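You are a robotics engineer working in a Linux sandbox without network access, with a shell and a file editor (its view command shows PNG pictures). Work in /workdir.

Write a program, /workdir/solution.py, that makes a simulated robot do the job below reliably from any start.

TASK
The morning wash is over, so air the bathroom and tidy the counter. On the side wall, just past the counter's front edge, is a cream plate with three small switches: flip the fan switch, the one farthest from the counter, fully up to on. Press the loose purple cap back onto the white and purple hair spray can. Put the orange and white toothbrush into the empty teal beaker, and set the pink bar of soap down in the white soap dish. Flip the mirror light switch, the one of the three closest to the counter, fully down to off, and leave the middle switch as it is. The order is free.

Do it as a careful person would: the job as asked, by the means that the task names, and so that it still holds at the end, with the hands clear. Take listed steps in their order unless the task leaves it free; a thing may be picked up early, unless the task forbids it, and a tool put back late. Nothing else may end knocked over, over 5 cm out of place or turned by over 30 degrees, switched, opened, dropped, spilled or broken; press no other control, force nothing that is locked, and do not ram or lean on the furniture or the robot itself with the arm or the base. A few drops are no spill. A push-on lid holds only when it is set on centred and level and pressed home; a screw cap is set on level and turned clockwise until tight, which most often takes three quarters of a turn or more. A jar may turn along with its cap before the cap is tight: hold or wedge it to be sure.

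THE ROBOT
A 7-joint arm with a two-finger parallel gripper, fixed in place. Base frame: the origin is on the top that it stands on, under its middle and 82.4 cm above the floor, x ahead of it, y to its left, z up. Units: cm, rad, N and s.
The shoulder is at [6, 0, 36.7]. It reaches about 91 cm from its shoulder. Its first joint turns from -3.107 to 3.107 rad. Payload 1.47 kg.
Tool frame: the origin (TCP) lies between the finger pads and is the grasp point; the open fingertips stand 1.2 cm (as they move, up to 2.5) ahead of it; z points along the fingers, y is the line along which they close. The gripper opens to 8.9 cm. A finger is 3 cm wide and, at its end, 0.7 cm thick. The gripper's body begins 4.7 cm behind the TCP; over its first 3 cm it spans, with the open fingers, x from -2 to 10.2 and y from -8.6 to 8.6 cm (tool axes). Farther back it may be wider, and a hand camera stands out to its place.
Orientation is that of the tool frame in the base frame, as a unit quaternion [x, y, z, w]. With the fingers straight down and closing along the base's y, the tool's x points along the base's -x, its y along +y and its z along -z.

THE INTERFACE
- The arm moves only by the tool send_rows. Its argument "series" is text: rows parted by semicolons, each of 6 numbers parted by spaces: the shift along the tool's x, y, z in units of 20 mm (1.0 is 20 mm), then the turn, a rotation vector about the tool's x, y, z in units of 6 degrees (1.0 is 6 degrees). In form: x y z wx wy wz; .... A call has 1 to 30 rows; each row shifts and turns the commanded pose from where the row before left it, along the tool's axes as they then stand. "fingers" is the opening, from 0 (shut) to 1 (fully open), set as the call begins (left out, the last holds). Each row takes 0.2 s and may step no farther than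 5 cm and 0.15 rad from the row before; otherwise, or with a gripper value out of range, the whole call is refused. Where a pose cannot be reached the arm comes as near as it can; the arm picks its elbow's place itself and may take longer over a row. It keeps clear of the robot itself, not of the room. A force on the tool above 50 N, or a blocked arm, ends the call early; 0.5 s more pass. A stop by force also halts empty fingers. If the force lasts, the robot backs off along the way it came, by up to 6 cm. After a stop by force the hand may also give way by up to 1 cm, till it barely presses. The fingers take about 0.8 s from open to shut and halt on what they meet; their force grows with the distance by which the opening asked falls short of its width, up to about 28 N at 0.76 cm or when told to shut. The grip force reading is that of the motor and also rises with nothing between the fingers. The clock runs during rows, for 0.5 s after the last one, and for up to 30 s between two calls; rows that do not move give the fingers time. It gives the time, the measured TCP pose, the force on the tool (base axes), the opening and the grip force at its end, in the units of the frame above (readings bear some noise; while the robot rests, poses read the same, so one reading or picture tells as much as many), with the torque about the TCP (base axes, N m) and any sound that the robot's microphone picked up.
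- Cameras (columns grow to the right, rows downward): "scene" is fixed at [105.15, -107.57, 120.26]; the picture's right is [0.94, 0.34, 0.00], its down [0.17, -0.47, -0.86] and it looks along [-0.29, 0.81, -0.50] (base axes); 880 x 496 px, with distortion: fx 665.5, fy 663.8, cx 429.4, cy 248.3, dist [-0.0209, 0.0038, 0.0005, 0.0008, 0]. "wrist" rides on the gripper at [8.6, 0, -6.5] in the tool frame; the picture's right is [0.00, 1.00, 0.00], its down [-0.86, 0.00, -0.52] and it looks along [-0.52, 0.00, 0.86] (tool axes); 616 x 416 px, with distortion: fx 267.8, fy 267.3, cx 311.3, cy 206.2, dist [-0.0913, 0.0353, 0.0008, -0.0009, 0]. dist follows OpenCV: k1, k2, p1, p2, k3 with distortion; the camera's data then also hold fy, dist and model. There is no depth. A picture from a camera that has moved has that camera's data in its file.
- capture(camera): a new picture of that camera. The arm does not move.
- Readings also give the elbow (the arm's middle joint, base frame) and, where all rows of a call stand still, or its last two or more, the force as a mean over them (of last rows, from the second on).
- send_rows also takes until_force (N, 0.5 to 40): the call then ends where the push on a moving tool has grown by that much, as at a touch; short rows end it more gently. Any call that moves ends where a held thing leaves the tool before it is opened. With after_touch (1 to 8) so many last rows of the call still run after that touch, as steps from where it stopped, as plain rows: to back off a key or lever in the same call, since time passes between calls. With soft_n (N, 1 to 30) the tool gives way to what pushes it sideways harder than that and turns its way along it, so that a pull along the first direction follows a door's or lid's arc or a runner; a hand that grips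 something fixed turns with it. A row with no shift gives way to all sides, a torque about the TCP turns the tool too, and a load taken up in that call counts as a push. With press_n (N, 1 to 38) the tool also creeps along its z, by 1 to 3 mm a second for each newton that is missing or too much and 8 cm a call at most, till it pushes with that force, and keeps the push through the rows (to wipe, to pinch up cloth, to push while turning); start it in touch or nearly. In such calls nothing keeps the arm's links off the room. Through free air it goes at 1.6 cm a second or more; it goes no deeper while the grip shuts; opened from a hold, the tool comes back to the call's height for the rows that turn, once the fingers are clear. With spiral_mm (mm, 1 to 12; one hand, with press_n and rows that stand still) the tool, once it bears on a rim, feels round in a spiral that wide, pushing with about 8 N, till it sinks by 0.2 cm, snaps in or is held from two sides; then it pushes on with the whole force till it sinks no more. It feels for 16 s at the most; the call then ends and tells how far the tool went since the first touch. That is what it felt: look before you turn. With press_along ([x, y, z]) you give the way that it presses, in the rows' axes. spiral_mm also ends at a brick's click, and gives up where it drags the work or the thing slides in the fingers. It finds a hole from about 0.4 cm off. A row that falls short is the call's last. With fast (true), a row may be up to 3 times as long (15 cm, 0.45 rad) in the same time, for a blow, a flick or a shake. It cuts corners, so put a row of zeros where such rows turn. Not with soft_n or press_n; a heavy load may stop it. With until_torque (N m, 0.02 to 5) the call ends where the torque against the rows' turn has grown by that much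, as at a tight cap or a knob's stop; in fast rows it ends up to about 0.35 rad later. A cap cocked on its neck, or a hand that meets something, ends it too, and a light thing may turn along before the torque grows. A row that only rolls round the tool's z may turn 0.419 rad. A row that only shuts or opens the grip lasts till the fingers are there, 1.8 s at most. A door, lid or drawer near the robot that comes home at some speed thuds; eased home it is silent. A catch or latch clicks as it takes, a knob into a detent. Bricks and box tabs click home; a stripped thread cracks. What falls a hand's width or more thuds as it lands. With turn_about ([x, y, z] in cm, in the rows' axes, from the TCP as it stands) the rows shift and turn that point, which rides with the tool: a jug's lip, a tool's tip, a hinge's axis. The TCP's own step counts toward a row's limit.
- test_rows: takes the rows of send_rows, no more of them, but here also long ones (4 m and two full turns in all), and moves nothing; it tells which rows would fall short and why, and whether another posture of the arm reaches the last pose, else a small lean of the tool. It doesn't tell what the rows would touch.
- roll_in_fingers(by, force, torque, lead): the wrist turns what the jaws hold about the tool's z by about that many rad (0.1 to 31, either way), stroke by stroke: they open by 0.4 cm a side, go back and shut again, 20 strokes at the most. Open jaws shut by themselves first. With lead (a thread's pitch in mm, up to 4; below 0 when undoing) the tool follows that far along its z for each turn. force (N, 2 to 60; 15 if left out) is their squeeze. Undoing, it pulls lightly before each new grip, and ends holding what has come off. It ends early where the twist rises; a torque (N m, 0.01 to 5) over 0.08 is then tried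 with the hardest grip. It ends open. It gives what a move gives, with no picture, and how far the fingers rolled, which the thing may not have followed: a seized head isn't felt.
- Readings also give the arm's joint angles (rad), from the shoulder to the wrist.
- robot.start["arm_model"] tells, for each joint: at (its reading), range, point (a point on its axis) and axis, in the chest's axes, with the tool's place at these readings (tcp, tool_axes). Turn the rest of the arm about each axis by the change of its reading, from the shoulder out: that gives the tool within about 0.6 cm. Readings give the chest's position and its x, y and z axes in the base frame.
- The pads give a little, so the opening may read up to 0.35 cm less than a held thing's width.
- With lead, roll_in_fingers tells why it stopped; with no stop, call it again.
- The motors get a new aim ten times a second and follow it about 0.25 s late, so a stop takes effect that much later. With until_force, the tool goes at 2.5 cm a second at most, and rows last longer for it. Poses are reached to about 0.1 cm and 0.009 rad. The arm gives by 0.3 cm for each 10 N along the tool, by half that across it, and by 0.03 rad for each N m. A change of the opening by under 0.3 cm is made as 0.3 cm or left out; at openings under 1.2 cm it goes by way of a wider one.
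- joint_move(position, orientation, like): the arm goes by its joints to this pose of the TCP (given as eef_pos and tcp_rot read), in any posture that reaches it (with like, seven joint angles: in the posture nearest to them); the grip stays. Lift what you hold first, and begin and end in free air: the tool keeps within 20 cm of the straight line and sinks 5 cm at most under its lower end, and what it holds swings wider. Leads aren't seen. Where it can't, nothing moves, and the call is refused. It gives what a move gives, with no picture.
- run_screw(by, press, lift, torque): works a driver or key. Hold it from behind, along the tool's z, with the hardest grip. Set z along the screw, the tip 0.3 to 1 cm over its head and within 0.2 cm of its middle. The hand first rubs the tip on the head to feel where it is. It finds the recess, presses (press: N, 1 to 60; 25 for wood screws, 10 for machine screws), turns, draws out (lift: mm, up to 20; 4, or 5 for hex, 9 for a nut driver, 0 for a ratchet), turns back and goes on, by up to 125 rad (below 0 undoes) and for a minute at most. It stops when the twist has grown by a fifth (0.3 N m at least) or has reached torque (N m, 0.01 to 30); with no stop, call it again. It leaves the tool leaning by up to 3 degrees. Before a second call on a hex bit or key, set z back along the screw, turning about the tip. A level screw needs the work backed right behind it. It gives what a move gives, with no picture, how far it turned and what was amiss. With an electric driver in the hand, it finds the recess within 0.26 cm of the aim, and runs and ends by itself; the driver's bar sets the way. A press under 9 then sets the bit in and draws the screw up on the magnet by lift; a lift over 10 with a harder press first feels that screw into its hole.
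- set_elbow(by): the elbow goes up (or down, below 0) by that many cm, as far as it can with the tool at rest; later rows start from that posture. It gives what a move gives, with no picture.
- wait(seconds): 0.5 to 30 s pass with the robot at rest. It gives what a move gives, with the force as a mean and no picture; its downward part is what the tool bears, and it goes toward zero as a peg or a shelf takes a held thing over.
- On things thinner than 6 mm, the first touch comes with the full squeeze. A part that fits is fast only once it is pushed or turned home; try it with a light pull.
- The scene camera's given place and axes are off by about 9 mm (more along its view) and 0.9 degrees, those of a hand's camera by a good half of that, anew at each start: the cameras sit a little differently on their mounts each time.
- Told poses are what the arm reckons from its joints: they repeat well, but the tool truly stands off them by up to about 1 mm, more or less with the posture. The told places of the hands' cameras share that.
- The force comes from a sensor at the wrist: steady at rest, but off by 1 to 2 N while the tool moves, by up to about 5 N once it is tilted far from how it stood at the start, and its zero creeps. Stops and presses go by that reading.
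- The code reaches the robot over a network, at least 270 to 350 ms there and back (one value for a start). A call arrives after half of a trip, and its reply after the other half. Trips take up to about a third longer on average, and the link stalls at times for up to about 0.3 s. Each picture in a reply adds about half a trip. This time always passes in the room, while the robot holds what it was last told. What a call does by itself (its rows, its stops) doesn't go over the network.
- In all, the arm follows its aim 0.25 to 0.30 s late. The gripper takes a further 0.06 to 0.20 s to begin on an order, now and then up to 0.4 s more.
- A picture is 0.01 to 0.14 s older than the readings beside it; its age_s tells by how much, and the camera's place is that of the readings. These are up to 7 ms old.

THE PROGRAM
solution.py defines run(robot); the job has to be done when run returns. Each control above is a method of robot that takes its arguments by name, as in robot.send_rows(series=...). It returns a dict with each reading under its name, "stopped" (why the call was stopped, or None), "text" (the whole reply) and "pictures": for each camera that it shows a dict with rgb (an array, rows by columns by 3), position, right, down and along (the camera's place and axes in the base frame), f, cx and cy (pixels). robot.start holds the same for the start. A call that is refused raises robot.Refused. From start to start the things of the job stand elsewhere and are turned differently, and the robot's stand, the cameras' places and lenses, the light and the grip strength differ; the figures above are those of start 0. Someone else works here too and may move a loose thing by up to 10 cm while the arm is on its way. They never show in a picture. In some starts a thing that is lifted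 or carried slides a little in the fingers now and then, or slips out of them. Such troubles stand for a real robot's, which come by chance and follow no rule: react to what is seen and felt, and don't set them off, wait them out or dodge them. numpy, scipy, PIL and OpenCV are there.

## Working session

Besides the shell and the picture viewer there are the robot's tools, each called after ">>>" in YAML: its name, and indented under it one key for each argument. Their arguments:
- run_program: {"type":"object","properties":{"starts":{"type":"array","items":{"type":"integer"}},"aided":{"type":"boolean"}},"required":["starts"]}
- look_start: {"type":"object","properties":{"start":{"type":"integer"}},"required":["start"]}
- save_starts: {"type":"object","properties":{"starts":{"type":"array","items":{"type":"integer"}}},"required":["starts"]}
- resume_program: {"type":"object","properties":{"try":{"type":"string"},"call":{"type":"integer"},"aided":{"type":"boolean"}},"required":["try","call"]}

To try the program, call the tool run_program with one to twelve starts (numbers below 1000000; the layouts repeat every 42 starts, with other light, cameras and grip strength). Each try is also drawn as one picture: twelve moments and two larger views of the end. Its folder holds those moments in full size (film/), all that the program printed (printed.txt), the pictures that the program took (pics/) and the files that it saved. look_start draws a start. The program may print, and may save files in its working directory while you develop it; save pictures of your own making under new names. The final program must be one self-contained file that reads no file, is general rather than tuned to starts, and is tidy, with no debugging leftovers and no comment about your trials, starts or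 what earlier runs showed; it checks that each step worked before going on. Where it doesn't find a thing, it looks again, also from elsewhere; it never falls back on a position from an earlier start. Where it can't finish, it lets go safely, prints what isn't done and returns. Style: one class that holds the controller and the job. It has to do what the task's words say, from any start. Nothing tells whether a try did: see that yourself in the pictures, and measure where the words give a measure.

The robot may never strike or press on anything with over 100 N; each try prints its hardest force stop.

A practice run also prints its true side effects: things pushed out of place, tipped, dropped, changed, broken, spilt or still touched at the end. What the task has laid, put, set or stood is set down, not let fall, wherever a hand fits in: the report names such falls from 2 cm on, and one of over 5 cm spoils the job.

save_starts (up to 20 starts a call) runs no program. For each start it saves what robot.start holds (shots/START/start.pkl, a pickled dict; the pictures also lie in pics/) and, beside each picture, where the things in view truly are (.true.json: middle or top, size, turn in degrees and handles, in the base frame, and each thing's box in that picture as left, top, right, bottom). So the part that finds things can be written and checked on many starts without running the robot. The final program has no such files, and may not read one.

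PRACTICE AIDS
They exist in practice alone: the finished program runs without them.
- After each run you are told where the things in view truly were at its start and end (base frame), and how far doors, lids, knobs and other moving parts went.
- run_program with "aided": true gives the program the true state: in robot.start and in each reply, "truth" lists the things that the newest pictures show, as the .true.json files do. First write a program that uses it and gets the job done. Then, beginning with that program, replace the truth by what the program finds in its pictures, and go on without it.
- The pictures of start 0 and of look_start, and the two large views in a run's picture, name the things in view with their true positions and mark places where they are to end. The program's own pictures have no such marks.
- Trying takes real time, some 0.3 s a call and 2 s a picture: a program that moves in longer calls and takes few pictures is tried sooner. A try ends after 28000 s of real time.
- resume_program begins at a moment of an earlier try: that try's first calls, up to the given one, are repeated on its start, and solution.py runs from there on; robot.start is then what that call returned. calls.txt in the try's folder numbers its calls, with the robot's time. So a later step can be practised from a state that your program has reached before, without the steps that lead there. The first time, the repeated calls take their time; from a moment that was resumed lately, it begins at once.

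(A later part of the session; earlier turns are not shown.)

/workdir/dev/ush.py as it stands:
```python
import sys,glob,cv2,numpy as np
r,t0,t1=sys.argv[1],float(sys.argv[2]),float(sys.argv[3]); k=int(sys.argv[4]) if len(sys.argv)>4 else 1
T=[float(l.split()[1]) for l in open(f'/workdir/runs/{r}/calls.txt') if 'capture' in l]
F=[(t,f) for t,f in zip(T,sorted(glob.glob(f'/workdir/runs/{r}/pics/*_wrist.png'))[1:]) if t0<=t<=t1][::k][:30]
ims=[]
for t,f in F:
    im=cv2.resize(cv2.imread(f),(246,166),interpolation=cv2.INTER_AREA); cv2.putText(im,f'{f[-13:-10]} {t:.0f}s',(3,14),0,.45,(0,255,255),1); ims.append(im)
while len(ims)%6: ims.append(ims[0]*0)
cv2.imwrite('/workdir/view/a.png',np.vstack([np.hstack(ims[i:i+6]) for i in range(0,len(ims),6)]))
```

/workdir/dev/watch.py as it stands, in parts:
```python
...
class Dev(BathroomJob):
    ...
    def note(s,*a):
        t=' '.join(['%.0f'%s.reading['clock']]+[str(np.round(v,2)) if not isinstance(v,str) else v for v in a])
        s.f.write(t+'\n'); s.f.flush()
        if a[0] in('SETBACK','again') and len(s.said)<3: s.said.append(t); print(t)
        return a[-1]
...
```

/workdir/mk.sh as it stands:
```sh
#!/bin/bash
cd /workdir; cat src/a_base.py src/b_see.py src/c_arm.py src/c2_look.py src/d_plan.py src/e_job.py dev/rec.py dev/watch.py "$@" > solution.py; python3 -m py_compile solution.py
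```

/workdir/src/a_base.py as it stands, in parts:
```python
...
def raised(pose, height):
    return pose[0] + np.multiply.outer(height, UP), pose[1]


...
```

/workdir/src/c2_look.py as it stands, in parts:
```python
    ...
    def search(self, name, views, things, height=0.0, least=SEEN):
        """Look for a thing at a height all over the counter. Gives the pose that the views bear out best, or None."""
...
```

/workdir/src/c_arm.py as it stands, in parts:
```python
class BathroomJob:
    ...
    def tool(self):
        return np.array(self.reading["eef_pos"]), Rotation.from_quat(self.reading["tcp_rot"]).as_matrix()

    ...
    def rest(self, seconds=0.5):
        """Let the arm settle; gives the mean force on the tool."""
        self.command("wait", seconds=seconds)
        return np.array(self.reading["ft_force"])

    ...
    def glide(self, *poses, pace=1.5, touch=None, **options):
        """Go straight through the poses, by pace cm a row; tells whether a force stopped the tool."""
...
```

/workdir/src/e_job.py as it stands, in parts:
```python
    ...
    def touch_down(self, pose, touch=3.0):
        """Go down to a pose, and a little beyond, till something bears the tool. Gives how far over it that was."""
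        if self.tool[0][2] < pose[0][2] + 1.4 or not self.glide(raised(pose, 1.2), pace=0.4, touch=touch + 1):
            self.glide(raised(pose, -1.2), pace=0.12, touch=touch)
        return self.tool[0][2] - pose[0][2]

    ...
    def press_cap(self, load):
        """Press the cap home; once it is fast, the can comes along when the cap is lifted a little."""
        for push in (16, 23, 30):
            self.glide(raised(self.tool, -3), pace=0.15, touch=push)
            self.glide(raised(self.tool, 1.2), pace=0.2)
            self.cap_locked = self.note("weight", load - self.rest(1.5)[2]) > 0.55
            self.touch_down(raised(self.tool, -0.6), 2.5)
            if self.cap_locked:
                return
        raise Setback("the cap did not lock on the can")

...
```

>>> resume_program:
  try: "069_start235"
  call: 175
  aided: true

```text
start 235: the program ran to its end; ended at 379 s after 33 calls; force stops 0; side effects: hair spray is still touched; hair spray/cap is still touched; picture: runs/070_start235/film.png
truly, at the start (base frame, cm): fan switch middle [93.4, -36.6, 32.0], turned to -26.0 degrees (shut -26.0, open 26.0); hair spray can middle [78.2, -6.3, 7.7], turned -39.0 degrees; toothbrush middle [54.0, -10.6, 0.8], turned 5.0 degrees; tooth beaker middle [69.2, -6.7, 5.0], turned -99.0 degrees; bar of soap middle [28.0, 5.0, 1.5], turned -21.0 degrees; soap dish middle [50.0, 4.0, 1.2], turned 0.0 degrees; mirror light switch middle [93.4, -27.4, 33.2], turned to 26.0 degrees (shut -26.0, open 26.0)
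truly, at the end (base frame, cm): fan switch middle [93.4, -36.6, 33.2], turned to 26.0 degrees (shut -26.0, open 26.0); hair spray can middle [77.7, -6.4, 7.7], turned -41.0 degrees; toothbrush middle [54.0, -10.6, 0.8], turned 5.0 degrees; tooth beaker middle [69.2, -6.7, 5.0], turned -99.0 degrees; bar of soap middle [50.2, 4.1, 2.4], turned -1.0 degrees; soap dish middle [50.0, 4.0, 1.2], turned 0.0 degrees; mirror light switch middle [93.4, -27.4, 32.0], turned to -26.0 degrees (shut -26.0, open 26.0); lid middle [77.7, -6.4, 14.4], turned -22.0 degrees; hair dryer plug middle [92.0, 20.0, 19.6], turned -90.0 degrees; top right drawer middle [70.9, 7.9, -15.2], slid to 0.0 (shut 0.0, open 42.0); ceiling light switch middle [93.4, -32.0, 33.2], turned to 26.0 degrees (shut -26.0, open 26.0); hairbrush middle [48.5, 14.6, 2.0], turned 4.0 degrees; hair dryer cord middle [73.0, 28.5, 1.8]
truly, parts that move: fan switch turns from -26 (shut) to 26 (open) degrees: -26 at the start, -26 to 26 on the way, 26 at the end; mirror light switch turns from -26 (shut) to 26 (open) degrees: 26 at the start, -26 to 26 on the way, -26 at the end; hair dryer switch slides from 0 (shut) to 30 (open) mm: -0 at the start, -0 to -0 on the way, -0 at the end; ceiling light switch turns from -26 (shut) to 26 (open) degrees: 26 at the start, 26 to 26 on the way, 26 at the end; top right drawer slides from 0 (shut) to 420 (open) mm: 0 at the start, 0 to 0 on the way, 0 at the end; toothbrush button slides from 0 (shut) to 2 (open) mm: -0 at the start, -0 to -0 on the way, -0 at the end; middle right drawer slides from 0 (shut) to 420 (open) mm: 0 at the start, 0 to 0 on the way, 0 at the end
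start tcp [78.06 -6.67 16.42] gap 4.79 20.5 F [0.2, -0.4, 0.6] lid [77.9, -6.6, 14.6] 1 can [78.0, -6.5, 7.7]
[ 0.16 -0.06 -0.99]
pressed 16 False tcp [78.41 -6.58 14.54] gap 4.79 20.5 F [-0.2, 0.1, 12.8] lid [78.1, -6.5, 14.4] 0 can [78.1, -6.5, 7.7]
lifted tcp [77.99 -6.62 14.55] gap 4.79 20.9 F [0.2, -0.7, -0.4] lid [77.7, -6.5, 14.4] 0 can [77.7, -6.5, 7.7]
down tcp [78.09 -6.65 14.53] gap 4.79 21.0 F [0.0, -0.6, 0.2] lid [77.8, -6.5, 14.4] 0 can [77.8, -6.5, 7.7]
pressed 23 False tcp [78.38 -6.73 12.96] gap 4.79 20.8 F [-0.8, -0.9, 15.7] lid [77.9, -6.5, 14.4] 0 can [77.8, -6.5, 7.7]
lifted tcp [78.11 -6.67 12.96] gap 4.79 20.9 F [0.7, -0.6, 3.3] lid [77.5, -6.4, 14.4] 1 can [77.6, -6.4, 7.7]
down tcp [78.   -6.62 12.93] gap 4.79 20.9 F [0.1, -1.0, 0.3] lid [77.4, -6.4, 14.4] 0 can [77.4, -6.4, 7.7]
pressed 30 False tcp [78.46 -6.7  12.34] gap 4.79 20.7 F [-7.3, -0.4, 26.1] lid [77.9, -6.4, 14.5] 1 can [77.7, -6.4, 7.7]
lifted tcp [78.37 -6.7  12.33] gap 4.79 21.3 F [-0.7, -1.0, 12.0] lid [77.7, -6.4, 14.4] 1 can [77.7, -6.4, 7.7]
down tcp [78.36 -6.7  12.34] gap 4.79 21.3 F [-0.9, -0.6, 0.7] lid [77.7, -6.4, 14.4] 1 can [77.6, -6.4, 7.7]
```

```bash
cd /workdir && python3 - <<'E'
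import glob,re,collections,numpy as np
n=collections.Counter(); W=[]
for f in sorted(glob.glob('runs/*/notes.txt')):
    w=[float(l.split()[2]) for l in open(f) if re.match(r'\d+ weight ',l)]
    if w:
        n[len(w)]+=1; W.append(w[-1])
        if len(w)>1 or w[-1]<1: print(f,w)
print(n,np.percentile(W,[0,5,50,95,100]))
G=[]
for f in sorted(glob.glob('runs/0[4-6]*/trace.txt')):
    L=[l for l in open(f) if 'press_cap' in l and 'until_force\': 16' in l]
    for l in L:
        if 'stopped' not in l: print(f,l[:230].strip())
    G.append(len(L))
print(sum(G))
E
grep -h "click" runs/0[4-6]*/trace.txt | awk '{print $3}' | sort | uniq -c
```

```text
runs/051_start3036/notes.txt [0.8]
runs/051_start3050/notes.txt [0.8]
runs/053_start3074/notes.txt [0.9]
runs/058_start3045/notes.txt [0.9]
Counter({1: 134}) [0.8   1.    1.4   1.735 2.   ]
0
```

```bash
cd /workdir && f=runs/068_start1012/trace.txt; tail -22 $f | cut -c1-260; python3 - <<'E'
import glob,re,numpy as np
rows=[]
for f in sorted(glob.glob('/workdir/runs/0[4-6]*/trace.txt')):
    L=open(f).read().split('\n')
    for i,l in enumerate(L):
        if "'until_force': 16" in l and i+5<len(L):
            z=lambda l:float(re.search(r' p\[(.*?)\]',l)[1].split()[2]); F=lambda l:float(re.search(r' F\[(.*?)\]',l)[1].split()[2])
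            rows.append((z(L[i-1])-z(L[i+1]),F(L[i+1]),z(L[i+3])-z(L[i+1]),'stopped' in l,F(L[i+4]),f[14:-10]))
rows.sort(key=lambda r:r[2])
for r in rows[:14]+rows[-3:]: print('sank %.2f F %.1f lifted %.2f stopped %s Fl %.1f %s'%r)
print(len(rows),np.percentile([r[0] for r in rows],[0,50,90,100]),np.percentile([r[1] for r in rows],[0,10,50,90,100]))
E
```

```text
63 capture<sag<bring_home capture 
64 112 command<rest<seat_cap wait  p[82.37  3.67 21.57] q[-0.08  0.95  0.12  1.06  0.27  0.81 -0.89] F[ 0.1  0.1 -0.3] g4.56 
65 115 command<<genexpr><glide send {'until_force': 3.5} p[82.47  3.74 17.36] q[-0.08  1.02  0.12  1.06  0.27  0.75 -0.9 ] F[0.4 0.  0.2] g4.72 
66 116 command<rest<glide wait  p[82.47  3.74 17.35] q[-0.08  1.02  0.12  1.06  0.27  0.75 -0.9 ] F[0.4 0.  0. ] g4.72 
67 120 command<<genexpr><glide send {'until_force': 2.5} p[82.47  3.72 16.46] q[-0.08  1.03  0.12  1.06  0.27  0.73 -0.9 ] F[0.9 0.  0.8] g4.72 stopped in row 11: the force on the tool changed by as much as was ask
68 121 command<rest<glide wait  p[82.46  3.73 16.45] q[-0.08  1.03  0.12  1.06  0.27  0.73 -0.9 ] F[ 0.9 -0.1  1. ] g4.72 
69 124 command<<genexpr><glide send {'until_force': 16} p[82.61  3.79 16.29] q[-0.08  1.04  0.13  1.05  0.28  0.73 -0.91] F[0.9 0.5 0.7] g4.72 stopped in row 13: the force on the tool changed by as much as was ask
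70 126 command<rest<glide wait  p[82.44  3.73 16.29] q[-0.08  1.03  0.12  1.07  0.27  0.72 -0.91] F[ 0.8 -0.1 -0.2] g4.72 
71 128 command<<genexpr><glide send  p[82.44  3.75 17.43] q[-0.08  1.02  0.12  1.07  0.27  0.74 -0.9 ] F[ 0.9 -0.1 -1.6] g4.72 
72 129 command<rest<glide wait  p[82.44  3.76 17.42] q[-0.08  1.02  0.12  1.07  0.27  0.74 -0.9 ] F[ 1.   0.1 -1.6] g4.72 
73 131 command<rest<press_cap wait  p[82.44  3.76 17.42] q[-0.08  1.02  0.12  1.07  0.27  0.74 -0.9 ] F[ 1.  -0.1 -1.6] g4.72 
74 135 command<<genexpr><glide send {'until_force': 2.5} p[82.4   3.7  16.32] q[-0.08  1.03  0.12  1.07  0.27  0.72 -0.9 ] F[ 0.1 -0.4  0.2] g4.72 stopped in row 13: the force on the tool changed by as much as was ask
75 136 command<rest<glide wait  p[82.41  3.7  16.32] q[-0.08  1.03  0.12  1.07  0.27  0.72 -0.9 ] F[ 0.1 -0.4  0. ] g4.72 
76 137 command<set_gap<let_go send {'fingers': 0.6966292134831461} p[82.41  3.7  16.32] q[-0.08  1.03  0.12  1.07  0.27  0.72 -0.9 ] F[ 0.4 -0.3 -0.2] g6.24 
77 139 command<rest<set_gap wait  p[82.41  3.7  16.32] q[-0.08  1.03  0.12  1.07  0.27  0.72 -0.9 ] F[ 0.3 -0.4 -0.3] g6.24 
78 141 command<<genexpr><glide send {'until_force': 15} p[82.4   3.72 19.34] q[-0.08  0.99  0.12  1.07  0.26  0.78 -0.89] F[ 0.7 -0.4 -0.3] g6.24 
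79 142 command<rest<glide wait  p[82.4   3.73 19.32] q[-0.08  0.99  0.12  1.07  0.26  0.78 -0.89] F[ 0.6 -0.4 -0.3] g6.24 
80 143 command<<genexpr><glide send  p[82.4   3.64 21.42] q[-0.08  0.96  0.12  1.06  0.26  0.81 -0.87] F[ 0.8 -0.1 -0.1] g6.24 
81 145 command<rest<glide wait  p[82.4   3.67 21.39] q[-0.08  0.96  0.12  1.06  0.26  0.81 -0.87] F[ 0.7  0.  -0.1] g6.24 
82 146 command<swing<travel join [-0.08  0.72  0.07  1.36  0.19  0.78 -0.68] p[77.27  0.74 24.03] q[-0.09  0.72  0.07  1.36  0.19  0.78 -0.68] F[0.3 0.  0.2] g6.24 
83 147 command<rest<travel wait  p[77.27  0.77 23.98] q[-0.09  0.72  0.07  1.36  0.19  0.78 -0.68] F[ 0.5 -0.1 -0.1] g6.24 
84 capture<look<look capture 
sank 1.85 F 16.1 lifted 0.03 stopped False Fl -0.8 051_start3036
sank 0.08 F 0.0 lifted 1.05 stopped True Fl -1.6 051_start3028
sank 0.10 F 0.3 lifted 1.07 stopped True Fl -1.6 050_start2088
sank 0.08 F 0.3 lifted 1.08 stopped True Fl -1.4 040_start37
sank 0.08 F -1.0 lifted 1.08 stopped True Fl -3.2 068_start1000
sank 0.09 F 0.9 lifted 1.09 stopped True Fl -1.4 040_start36
sank 0.22 F 1.0 lifted 1.09 stopped True Fl -1.0 050_start2008
sank 0.09 F 0.3 lifted 1.09 stopped True Fl -1.5 050_start2092
sank 0.11 F -0.7 lifted 1.10 stopped True Fl -2.7 051_start3035
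sank 0.20 F -1.1 lifted 1.10 stopped True Fl -2.8 043_start1000
sank 0.11 F -0.2 lifted 1.10 stopped True Fl -1.7 043_start1011
sank 0.09 F 0.4 lifted 1.10 stopped True Fl -1.4 052_start3093
sank 0.12 F 0.5 lifted 1.10 stopped True Fl -1.3 058_start3045
sank 0.17 F 0.6 lifted 1.11 stopped True Fl -1.4 040_start28
sank 0.17 F 0.3 lifted 1.22 stopped True Fl -1.5 044_start1021
sank 0.08 F -0.5 lifted 1.22 stopped True Fl -1.9 051_start3039
sank 0.25 F 0.6 lifted 1.23 stopped True Fl -0.9 052_start3085
92 [0.06  0.12  0.199 1.85 ] [-1.3  -0.2   0.3   0.89 16.1 ]
```

```bash
cd /workdir && python3 - <<'E'
import glob,re,numpy as np
F=lambda l:float(re.search(r' F\[(.*?)\]',l)[1].split()[2])
rows=[]
for f in sorted(glob.glob('runs/0[4-6]*/trace.txt')):
    L=open(f).read().split('\n')
    for i,l in enumerate(L):
        if "'until_force': 16" in l and i+10<len(L):
            ld=[F(x) for x in L[:i] if 'rest<bring_home' in x or 'rest<put_home' in x]
            op=[F(x) for x in L[i:i+12] if 'rest<set_gap' in x]
            if ld and op: rows.append((ld[-1]-F(L[i+4]),op[0]-F(L[i+4]),op[0]-ld[-1],F(L[i+4])-F(L[i+3]),f[5:-10]))
rows.sort()
for r in rows[:8]+rows[-4:]: print('vs load %.1f  vs open %.1f  open-load %.1f  repeat %.1f %s'%r)
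a=np.array([r[:4] for r in rows]); print(len(a),a.mean(0),a.std(0))
E
```

```text
vs load 0.8  vs open 0.4  open-load -0.4  repeat -0.3 051_start3036
vs load 0.8  vs open 1.3  open-load 0.5  repeat -0.1 051_start3050
vs load 0.9  vs open 1.5  open-load 0.6  repeat 0.0 053_start3074
vs load 0.9  vs open 1.5  open-load 0.6  repeat -0.1 058_start3045
vs load 1.0  vs open 1.3  open-load 0.3  repeat 0.1 050_start2044
vs load 1.0  vs open 1.1  open-load 0.1  repeat 0.4 052_start3067
vs load 1.0  vs open 1.3  open-load 0.3  repeat -0.2 043_start1011
vs load 1.0  vs open 1.3  open-load 0.3  repeat 0.1 043_start1005
vs load 1.7  vs open 1.7  open-load 0.0  repeat -0.2 044_start1026
vs load 1.8  vs open 1.9  open-load 0.1  repeat 0.0 044_start1020
vs load 1.9  vs open 2.0  open-load 0.1  repeat -0.2 050_start1021
vs load 2.0  vs open 1.9  open-load -0.1  repeat 0.0 068_start1000
92 [ 1.39673913  1.51521739  0.11847826 -0.00869565] [0.2338018  0.23633744 0.2240581  0.12653593]
```

```bash
cd /workdir && python3 - <<'E'
def sub(f,a,b):
    s=open(f).read(); assert s.count(a)==1,(f,a,s.count(a)); open(f,'w').write(s.replace(a,b))
sub('src/e_job.py','''            self.glide(raised(self.tool, 1.2), pace=0.2)
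            self.cap_locked = self.note("weight", load - self.rest(1.5)[2]) > 0.55
            self.touch_down(raised(self.tool, -0.6), 2.5)
''','''            pressed = self.tool
            # An arm that is still under load only straightens at first, so it may take more than one lift.
            for _ in range(3):
                if self.tool[0][2] < pressed[0][2] + 0.9:
                    self.glide(raised(pressed, 1.2), pace=0.2)
            self.cap_locked = self.note("weight", load - self.rest(1.5)[2]) > 0.55
            self.touch_down(raised(pressed, 0.5), 2.5)
''')
E
python3 dev/ush.py 069_start240 225 690 
```

```text
(no output)
```

View /workdir/view/a.png

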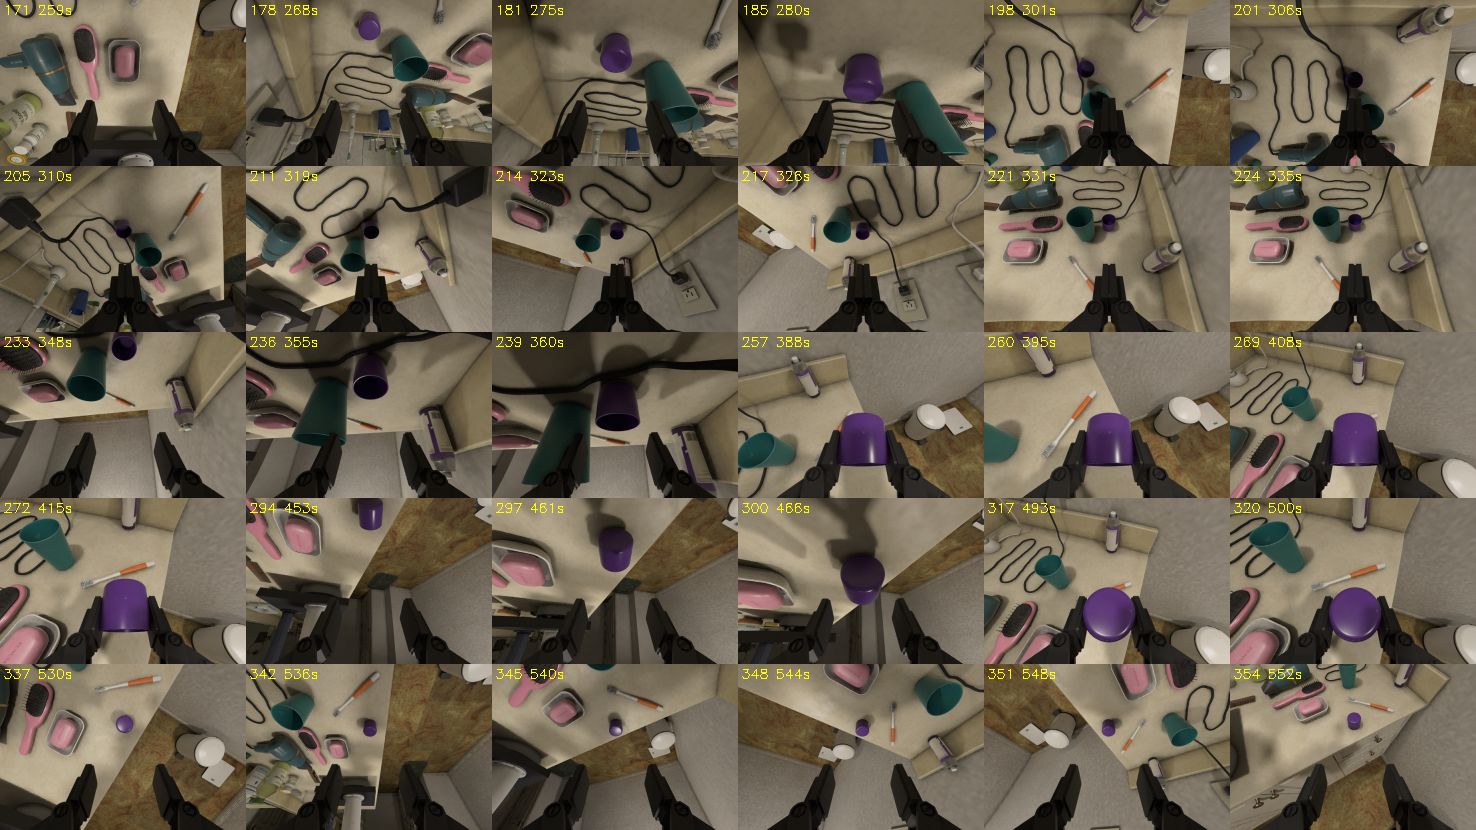

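```bash
cd /workdir && awk '$2>279 && $2<302' runs/069_start240/calls.txt | tr '\n' ';'; echo; python3 - <<'E'
import glob,re,collections
tot=0
for f in sorted(glob.glob('runs/*/notes.txt')):
    N=open(f).read().split('\n'); tot+=1
    try: T=open(f.replace('notes','trace')).read().split('\n')
    except: continue
    for l in N:
        m=re.match(r'(\d+) (SETBACK|again) the (\w+) slipped',l)
        if m and m[2]=='again':
            t=int(m[1]); prev=[x for x in T if re.match(r'\d+ \d+ ',x) and t-25<=int(x.split()[1])<=t]
            g=[x for x in prev if "'fingers': 0.0" in x]
            z=lambda x:re.search(r' p\[(.*?)\]',x)[1].split()[2]
            print(f[5:-10],t,m[3],'grip z',z(g[-1]) if g else '-', 'dt',t-int(g[-1].split()[1]) if g else '-',[(x.split()[3],z(x),re.search(r' g([\d.]+)',x)[1]) for x in prev[-3:]])
print(tot)
E
```

```text
151 280.0 s wait;152 280.4 s capture;153 283.0 s send_rows;154 284.4 s wait;155 285.9 s send_rows;156 287.3 s wait;157 289.3 s send_rows;158 290.6 s wait;159 292.8 s send_rows;160 294.2 s wait;161 297.4 s send_rows;162 299.5 s joint_move;163 300.9 s wait;164 301.2 s capture;
023_start11 336 soap grip z 3.18 dt 4 [('send', '3.18', '5.43'), ('wait', '3.18', '5.43'), ('send', '6.21', '2.88')]
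024_start10 201 soap grip z 2.93 dt 7 [('send', '5.87', '5.49'), ('wait', '5.86', '5.49'), ('send', '12.64', '2.76')]
029_start14 448 brush grip z 2.59 dt 7 [('send', '5.56', '1.25'), ('wait', '5.56', '1.25'), ('send', '16.14', '0.00')]
033_start7 479 brush grip z 2.87 dt 7 [('send', '5.87', '0.99'), ('wait', '5.84', '0.99'), ('send', '17.02', '0.00')]
034_start23 434 brush grip z 2.51 dt 6 [('send', '5.45', '1.05'), ('wait', '5.47', '1.05'), ('send', '11.9', '0.00')]
034_start31 434 brush grip z 2.88 dt 7 [('send', '5.87', '0.96'), ('wait', '5.86', '0.96'), ('send', '21.36', '0.00')]
040_start36 514 brush grip z 2.55 dt 7 [('send', '5.51', '1.19'), ('wait', '5.49', '1.19'), ('send', '18.18', '0.00')]
040_start41 332 cap grip z 4.05 dt 6 [('send', '6.99', '4.60'), ('wait', '6.98', '4.60'), ('send', '14.04', '0.00')]
040_start41 577 brush grip z 2.46 dt 8 [('send', '5.44', '1.00'), ('wait', '5.4', '1.00'), ('send', '21.59', '0.00')]
042_start41 242 soap grip z 2.95 dt 7 [('send', '5.96', '5.45'), ('wait', '5.95', '5.45'), ('send', '12.6', '0.72')]
042_start41 724 brush grip z 2.44 dt 7 [('send', '5.42', '0.96'), ('wait', '5.4', '0.96'), ('send', '14.04', '0.00')]
043_start1003 105 soap grip z 2.96 dt 8 [('send', '5.93', '5.42'), ('wait', '6.', '5.42'), ('send', '22.01', '3.11')]
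043_start1005 597 brush grip z 2.5 dt 8 [('send', '5.52', '1.24'), ('wait', '5.51', '1.24'), ('send', '21.41', '0.00')]
043_start1007 497 brush grip z 2.83 dt 9 [('wait', '5.81', '1.60'), ('send', '21.83', '1.60'), ('wait', '21.87', '0.00')]
043_start1013 183 soap grip z 3.05 dt 3 [('send', '3.05', '5.44'), ('wait', '3.05', '5.44'), ('send', '6.05', '0.51')]
043_start1013 324 cap grip z 4. dt 6 [('send', '6.97', '4.61'), ('wait', '6.98', '4.61'), ('send', '12.61', '0.00')]
044_start1022 191 soap grip z 2.82 dt 11 [('send', '21.86', '5.44'), ('wait', '21.84', '5.44'), ('join', '22.02', '0.00')]
044_start1028 701 brush grip z 2.87 dt 10 [('send', '21.81', '0.80'), ('wait', '21.84', '0.80'), ('join', '22.25', '0.00')]
050_start1030 249 soap grip z 3.11 dt 7 [('send', '6.11', '5.36'), ('wait', '6.11', '5.36'), ('send', '12.42', '1.48')]
050_start1030 476 brush grip z 2.52 dt 7 [('send', '5.49', '1.20'), ('wait', '5.46', '1.20'), ('send', '15.6', '0.00')]
050_start2008 193 soap grip z 3.01 dt 7 [('send', '5.96', '5.45'), ('wait', '5.95', '5.45'), ('send', '11.57', '0.00')]
050_start2008 529 brush grip z 2.9 dt 14 [('join', '25.82', '0.99'), ('join', '30.75', '0.99'), ('join', '33.34', '0.00')]
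051_start3024 284 cap grip z 4.02 dt 8 [('send', '6.97', '4.51'), ('wait', '6.98', '4.51'), ('send', '22.97', '0.87')]
052_start3067 446 cap grip z 4. dt 12 [('send', '23.06', '4.56'), ('wait', '23.04', '4.56'), ('join', '26.17', '0.96')]
053_start3140 500 brush grip z 2.88 dt 7 [('send', '5.83', '0.92'), ('wait', '5.84', '0.92'), ('send', '14.78', '0.00')]
053_start3145 192 soap grip z 3.05 dt 6 [('send', '6.01', '5.39'), ('wait', '6.', '5.39'), ('send', '13.54', '1.96')]
053_start3145 232 soap grip z 2.98 dt 4 [('send', '2.98', '5.43'), ('wait', '2.98', '5.43'), ('send', '5.84', '1.47')]
057_start132 824 brush grip z 2.92 dt 6 [('send', '5.88', '0.91'), ('wait', '5.91', '0.91'), ('send', '11.84', '0.00')]
058_start2088 334 brush grip z 2.54 dt 5 [('send', '5.52', '1.19'), ('wait', '5.5', '0.00'), ('send', '5.65', '0.00')]
060_start3212 384 soap grip z 3.01 dt 7 [('send', '6.', '5.43'), ('wait', '5.98', '5.43'), ('send', '18.17', '0.00')]
184
```

```bash
cd /workdir && ./mk.sh
```

```text
(no output)
```

>>> run_program:
  starts: [235,3036,224]
  aided: true

```text
start 235: the program ran to its end; ended at 453 s after 243 calls; force stops 0; side effects: none; picture: runs/071_start235/film.png
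truly, at the start (base frame, cm): fan switch middle [93.4, -36.6, 32.0], turned to -26.0 degrees (shut -26.0, open 26.0); hair spray can middle [78.2, -6.3, 7.7], turned -39.0 degrees; toothbrush middle [54.0, -10.6, 0.8], turned 5.0 degrees; tooth beaker middle [69.2, -6.7, 5.0], turned -99.0 degrees; bar of soap middle [28.0, 5.0, 1.5], turned -21.0 degrees; soap dish middle [50.0, 4.0, 1.2], turned 0.0 degrees; mirror light switch middle [93.4, -27.4, 33.2], turned to 26.0 degrees (shut -26.0, open 26.0)
truly, at the end (base frame, cm): fan switch middle [93.4, -36.6, 33.2], turned to 26.0 degrees (shut -26.0, open 26.0); hair spray can middle [78.2, -6.5, 7.7], turned -39.0 degrees; toothbrush middle [69.5, -4.9, 9.0], turned 79.0 degrees; tooth beaker middle [69.2, -6.7, 5.0], turned -99.0 degrees; bar of soap middle [50.1, 4.1, 2.4], turned -1.0 degrees; soap dish middle [50.0, 4.0, 1.2], turned 0.0 degrees; mirror light switch middle [93.4, -27.4, 32.0], turned to -26.0 degrees (shut -26.0, open 26.0); lid middle [78.2, -6.5, 14.4], turned -20.0 degrees; hairbrush middle [48.5, 14.6, 2.0], turned 4.0 degrees; hair dryer plug middle [92.0, 20.0, 19.6], turned -90.0 degrees; hair dryer middle [47.6, 31.6, 2.6], turned -54.0 degrees; ceiling light switch middle [93.4, -32.0, 33.2], turned to 26.0 degrees (shut -26.0, open 26.0); hair dryer cord middle [73.0, 28.5, 1.8]; top right drawer middle [70.9, 7.9, -15.2], slid to 0.0 (shut 0.0, open 42.0); dryer nozzle middle [38.5, 23.7, 2.8], turned -54.0 degrees
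truly, parts that move: fan switch turns from -26 (shut) to 26 (open) degrees: -26 at the start, -26 to 26 on the way, 26 at the end; mirror light switch turns from -26 (shut) to 26 (open) degrees: 26 at the start, -26 to 26 on the way, -26 at the end; hair dryer switch slides from 0 (shut) to 30 (open) mm: -0 at the start, -0 to -0 on the way, -0 at the end; ceiling light switch turns from -26 (shut) to 26 (open) degrees: 26 at the start, 26 to 26 on the way, 26 at the end; top right drawer slides from 0 (shut) to 420 (open) mm: 0 at the start, 0 to 0 on the way, 0 at the end; middle right drawer slides from 0 (shut) to 420 (open) mm: 0 at the start, 0 to 0 on the way, 0 at the end
The job is done.

start 3036: the program ran to its end; ended at 542 s after 279 calls; force stops 0; side effects: none; picture: runs/071_start3036/film.png
truly, at the start (base frame, cm): fan switch middle [93.4, -36.6, 32.0], turned to -26.0 degrees (shut -26.0, open 26.0); hair spray can middle [61.1, -0.5, 7.7], turned 180.0 degrees; toothbrush middle [75.8, -10.2, 0.8], turned -27.0 degrees; tooth beaker middle [71.2, 4.8, 5.0], turned 35.0 degrees; bar of soap middle [27.8, 11.6, 1.5], turned 76.0 degrees; soap dish middle [33.1, -7.8, 1.2], turned 5.0 degrees; mirror light switch middle [93.4, -27.4, 33.2], turned to 26.0 degrees (shut -26.0, open 26.0); refill cap middle [35.0, 38.5, 18.9], turned -6.0 degrees
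truly, at the end (base frame, cm): fan switch middle [93.4, -36.6, 33.2], turned to 25.8 degrees (shut -26.0, open 26.0); hair spray can middle [61.7, -0.5, 7.7], turned 180.0 degrees; toothbrush middle [71.9, 3.1, 9.0], turned -72.0 degrees; tooth beaker middle [71.2, 4.8, 5.0], turned 35.0 degrees; bar of soap middle [32.9, -7.6, 2.4], turned 5.0 degrees; soap dish middle [33.1, -7.8, 1.2], turned 5.0 degrees; mirror light switch middle [93.4, -27.4, 32.0], turned to -26.0 degrees (shut -26.0, open 26.0); lid middle [61.7, -0.5, 14.4], turned 0.0 degrees; hair dryer plug middle [92.0, 20.0, 19.6], turned -90.0 degrees; hairbrush middle [48.5, 14.6, 2.0], turned 4.0 degrees; hair dryer cord middle [73.0, 28.5, 1.8]; hair dryer middle [47.6, 31.6, 2.6], turned -54.0 degrees; top right drawer middle [70.9, 7.9, -15.2], slid to 0.0 (shut 0.0, open 42.0); hair dryer switch middle [48.8, 34.6, 2.3], slid to -0.0 (shut 0.0, open 3.0); toothbrush charger plug middle [92.0, 40.0, 19.6], turned -90.0 degrees; dryer nozzle middle [38.5, 23.7, 2.8], turned -54.0 degrees
truly, parts that move: fan switch turns from -26 (shut) to 26 (open) degrees: -26 at the start, -26 to 25.8 on the way, 25.8 at the end; mirror light switch turns from -26 (shut) to 26 (open) degrees: 26 at the start, -26 to 26 on the way, -26 at the end; shampoo bottle flip lid turns from 0 (shut) to 150 (open) degrees: -0 at the start, -0 to -0 on the way, -0 at the end; hair dryer switch slides from 0 (shut) to 30 (open) mm: -0 at the start, -0 to -0 on the way, -0 at the end; ceiling light switch turns from -26 (shut) to 26 (open) degrees: 26 at the start, 26 to 26 on the way, 26 at the end; top right drawer slides from 0 (shut) to 420 (open) mm: 0 at the start, 0 to 0 on the way, 0 at the end; right cupboard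 door turns from 0 (shut) to 105 (open) degrees: 0 at the start, 0 to 0 on the way, 0 at the end; middle right drawer slides from 0 (shut) to 420 (open) mm: 0 at the start, 0 to 0 on the way, 0 at the end
The job is done.

start 224: the program ran to its end; ended at 506 s after 265 calls; force stops 0; side effects: none; picture: runs/071_start224/film.png
truly, at the start (base frame, cm): fan switch middle [92.0, 40.2, 32.0], turned to -26.0 degrees (shut -26.0, open 26.0); hair spray can middle [44.0, 36.3, 7.7], turned -69.0 degrees; toothbrush middle [62.3, 50.7, 0.8], turned -145.0 degrees; tooth beaker middle [46.9, 52.2, 5.0], turned -64.0 degrees; bar of soap middle [14.1, 23.0, 1.5], turned 24.0 degrees; soap dish middle [32.5, 38.2, 1.2], turned 45.0 degrees; mirror light switch middle [85.5, 46.7, 33.2], turned to 26.0 degrees (shut -26.0, open 26.0)
truly, at the end (base frame, cm): fan switch middle [92.0, 40.2, 33.2], turned to 26.0 degrees (shut -26.0, open 26.0); hair spray can middle [43.8, 36.0, 7.7], turned -69.0 degrees; toothbrush middle [46.2, 53.9, 9.0], turned 120.0 degrees; tooth beaker middle [46.9, 52.2, 5.0], turned -64.0 degrees; bar of soap middle [32.7, 38.1, 2.5], turned 46.0 degrees; soap dish middle [32.5, 38.2, 1.2], turned 45.0 degrees; mirror light switch middle [85.5, 46.7, 32.0], turned to -26.0 degrees (shut -26.0, open 26.0); lid middle [43.8, 36.0, 14.4], turned 62.0 degrees; hairbrush middle [24.0, 44.6, 2.0], turned 49.0 degrees; hair dryer plug middle [50.9, 79.2, 19.6], turned -45.0 degrees; hair dryer cord middle [31.5, 71.8, 1.8]; hair dryer middle [11.3, 56.0, 2.6], turned -9.0 degrees; dryer nozzle middle [10.4, 44.0, 2.8], turned -9.0 degrees; top right drawer middle [44.6, 55.8, -15.2], slid to 0.0 (shut 0.0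, open 42.0); hair dryer switch middle [10.1, 59.0, 2.3], slid to -0.0 (shut 0.0, open 3.0)
truly, parts that move: fan switch turns from -26 (shut) to 26 (open) degrees: -26 at the start, -26 to 26 on the way, 26 at the end; mirror light switch turns from -26 (shut) to 26 (open) degrees: 26 at the start, -26 to 26 on the way, -26 at the end; hair dryer switch slides from 0 (shut) to 30 (open) mm: -0 at the start, -0 to -0 on the way, -0 at the end; ceiling light switch turns from -26 (shut) to 26 (open) degrees: 26 at the start, 26 to 26 on the way, 26 at the end; right cupboard door turns from 0 (shut) to 105 (open) degrees: 0 at the start, 0 to 0 on the way, 0 at the end; top right drawer slides from 0 (shut) to 420 (open) mm: 0 at the start, 0 to 0 on the way, 0 at the end; middle right drawer slides from 0 (shut) to 420 (open) mm: 0 at the start, 0 to 0 on the way, 0 at the end
The job is done.
```

```bash
cd /workdir && python3 dev/strip.py solution.py && cp solution.py old/solution_072.py && rm -rf old/src_072 && cp -r src old/src_072 && wc solution.py && python3 -c "import ast;ast.parse(open('solution.py').read())" && grep -n "open(\|pickle\|imwrite\|\.save\|truth" solution.py | head; grep -n "weight" runs/071_start235/notes.txt | head -20
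```

```text
1541 lines; long: []
 1540 10252 79749 solution.py
121:338 weight 1.6
```

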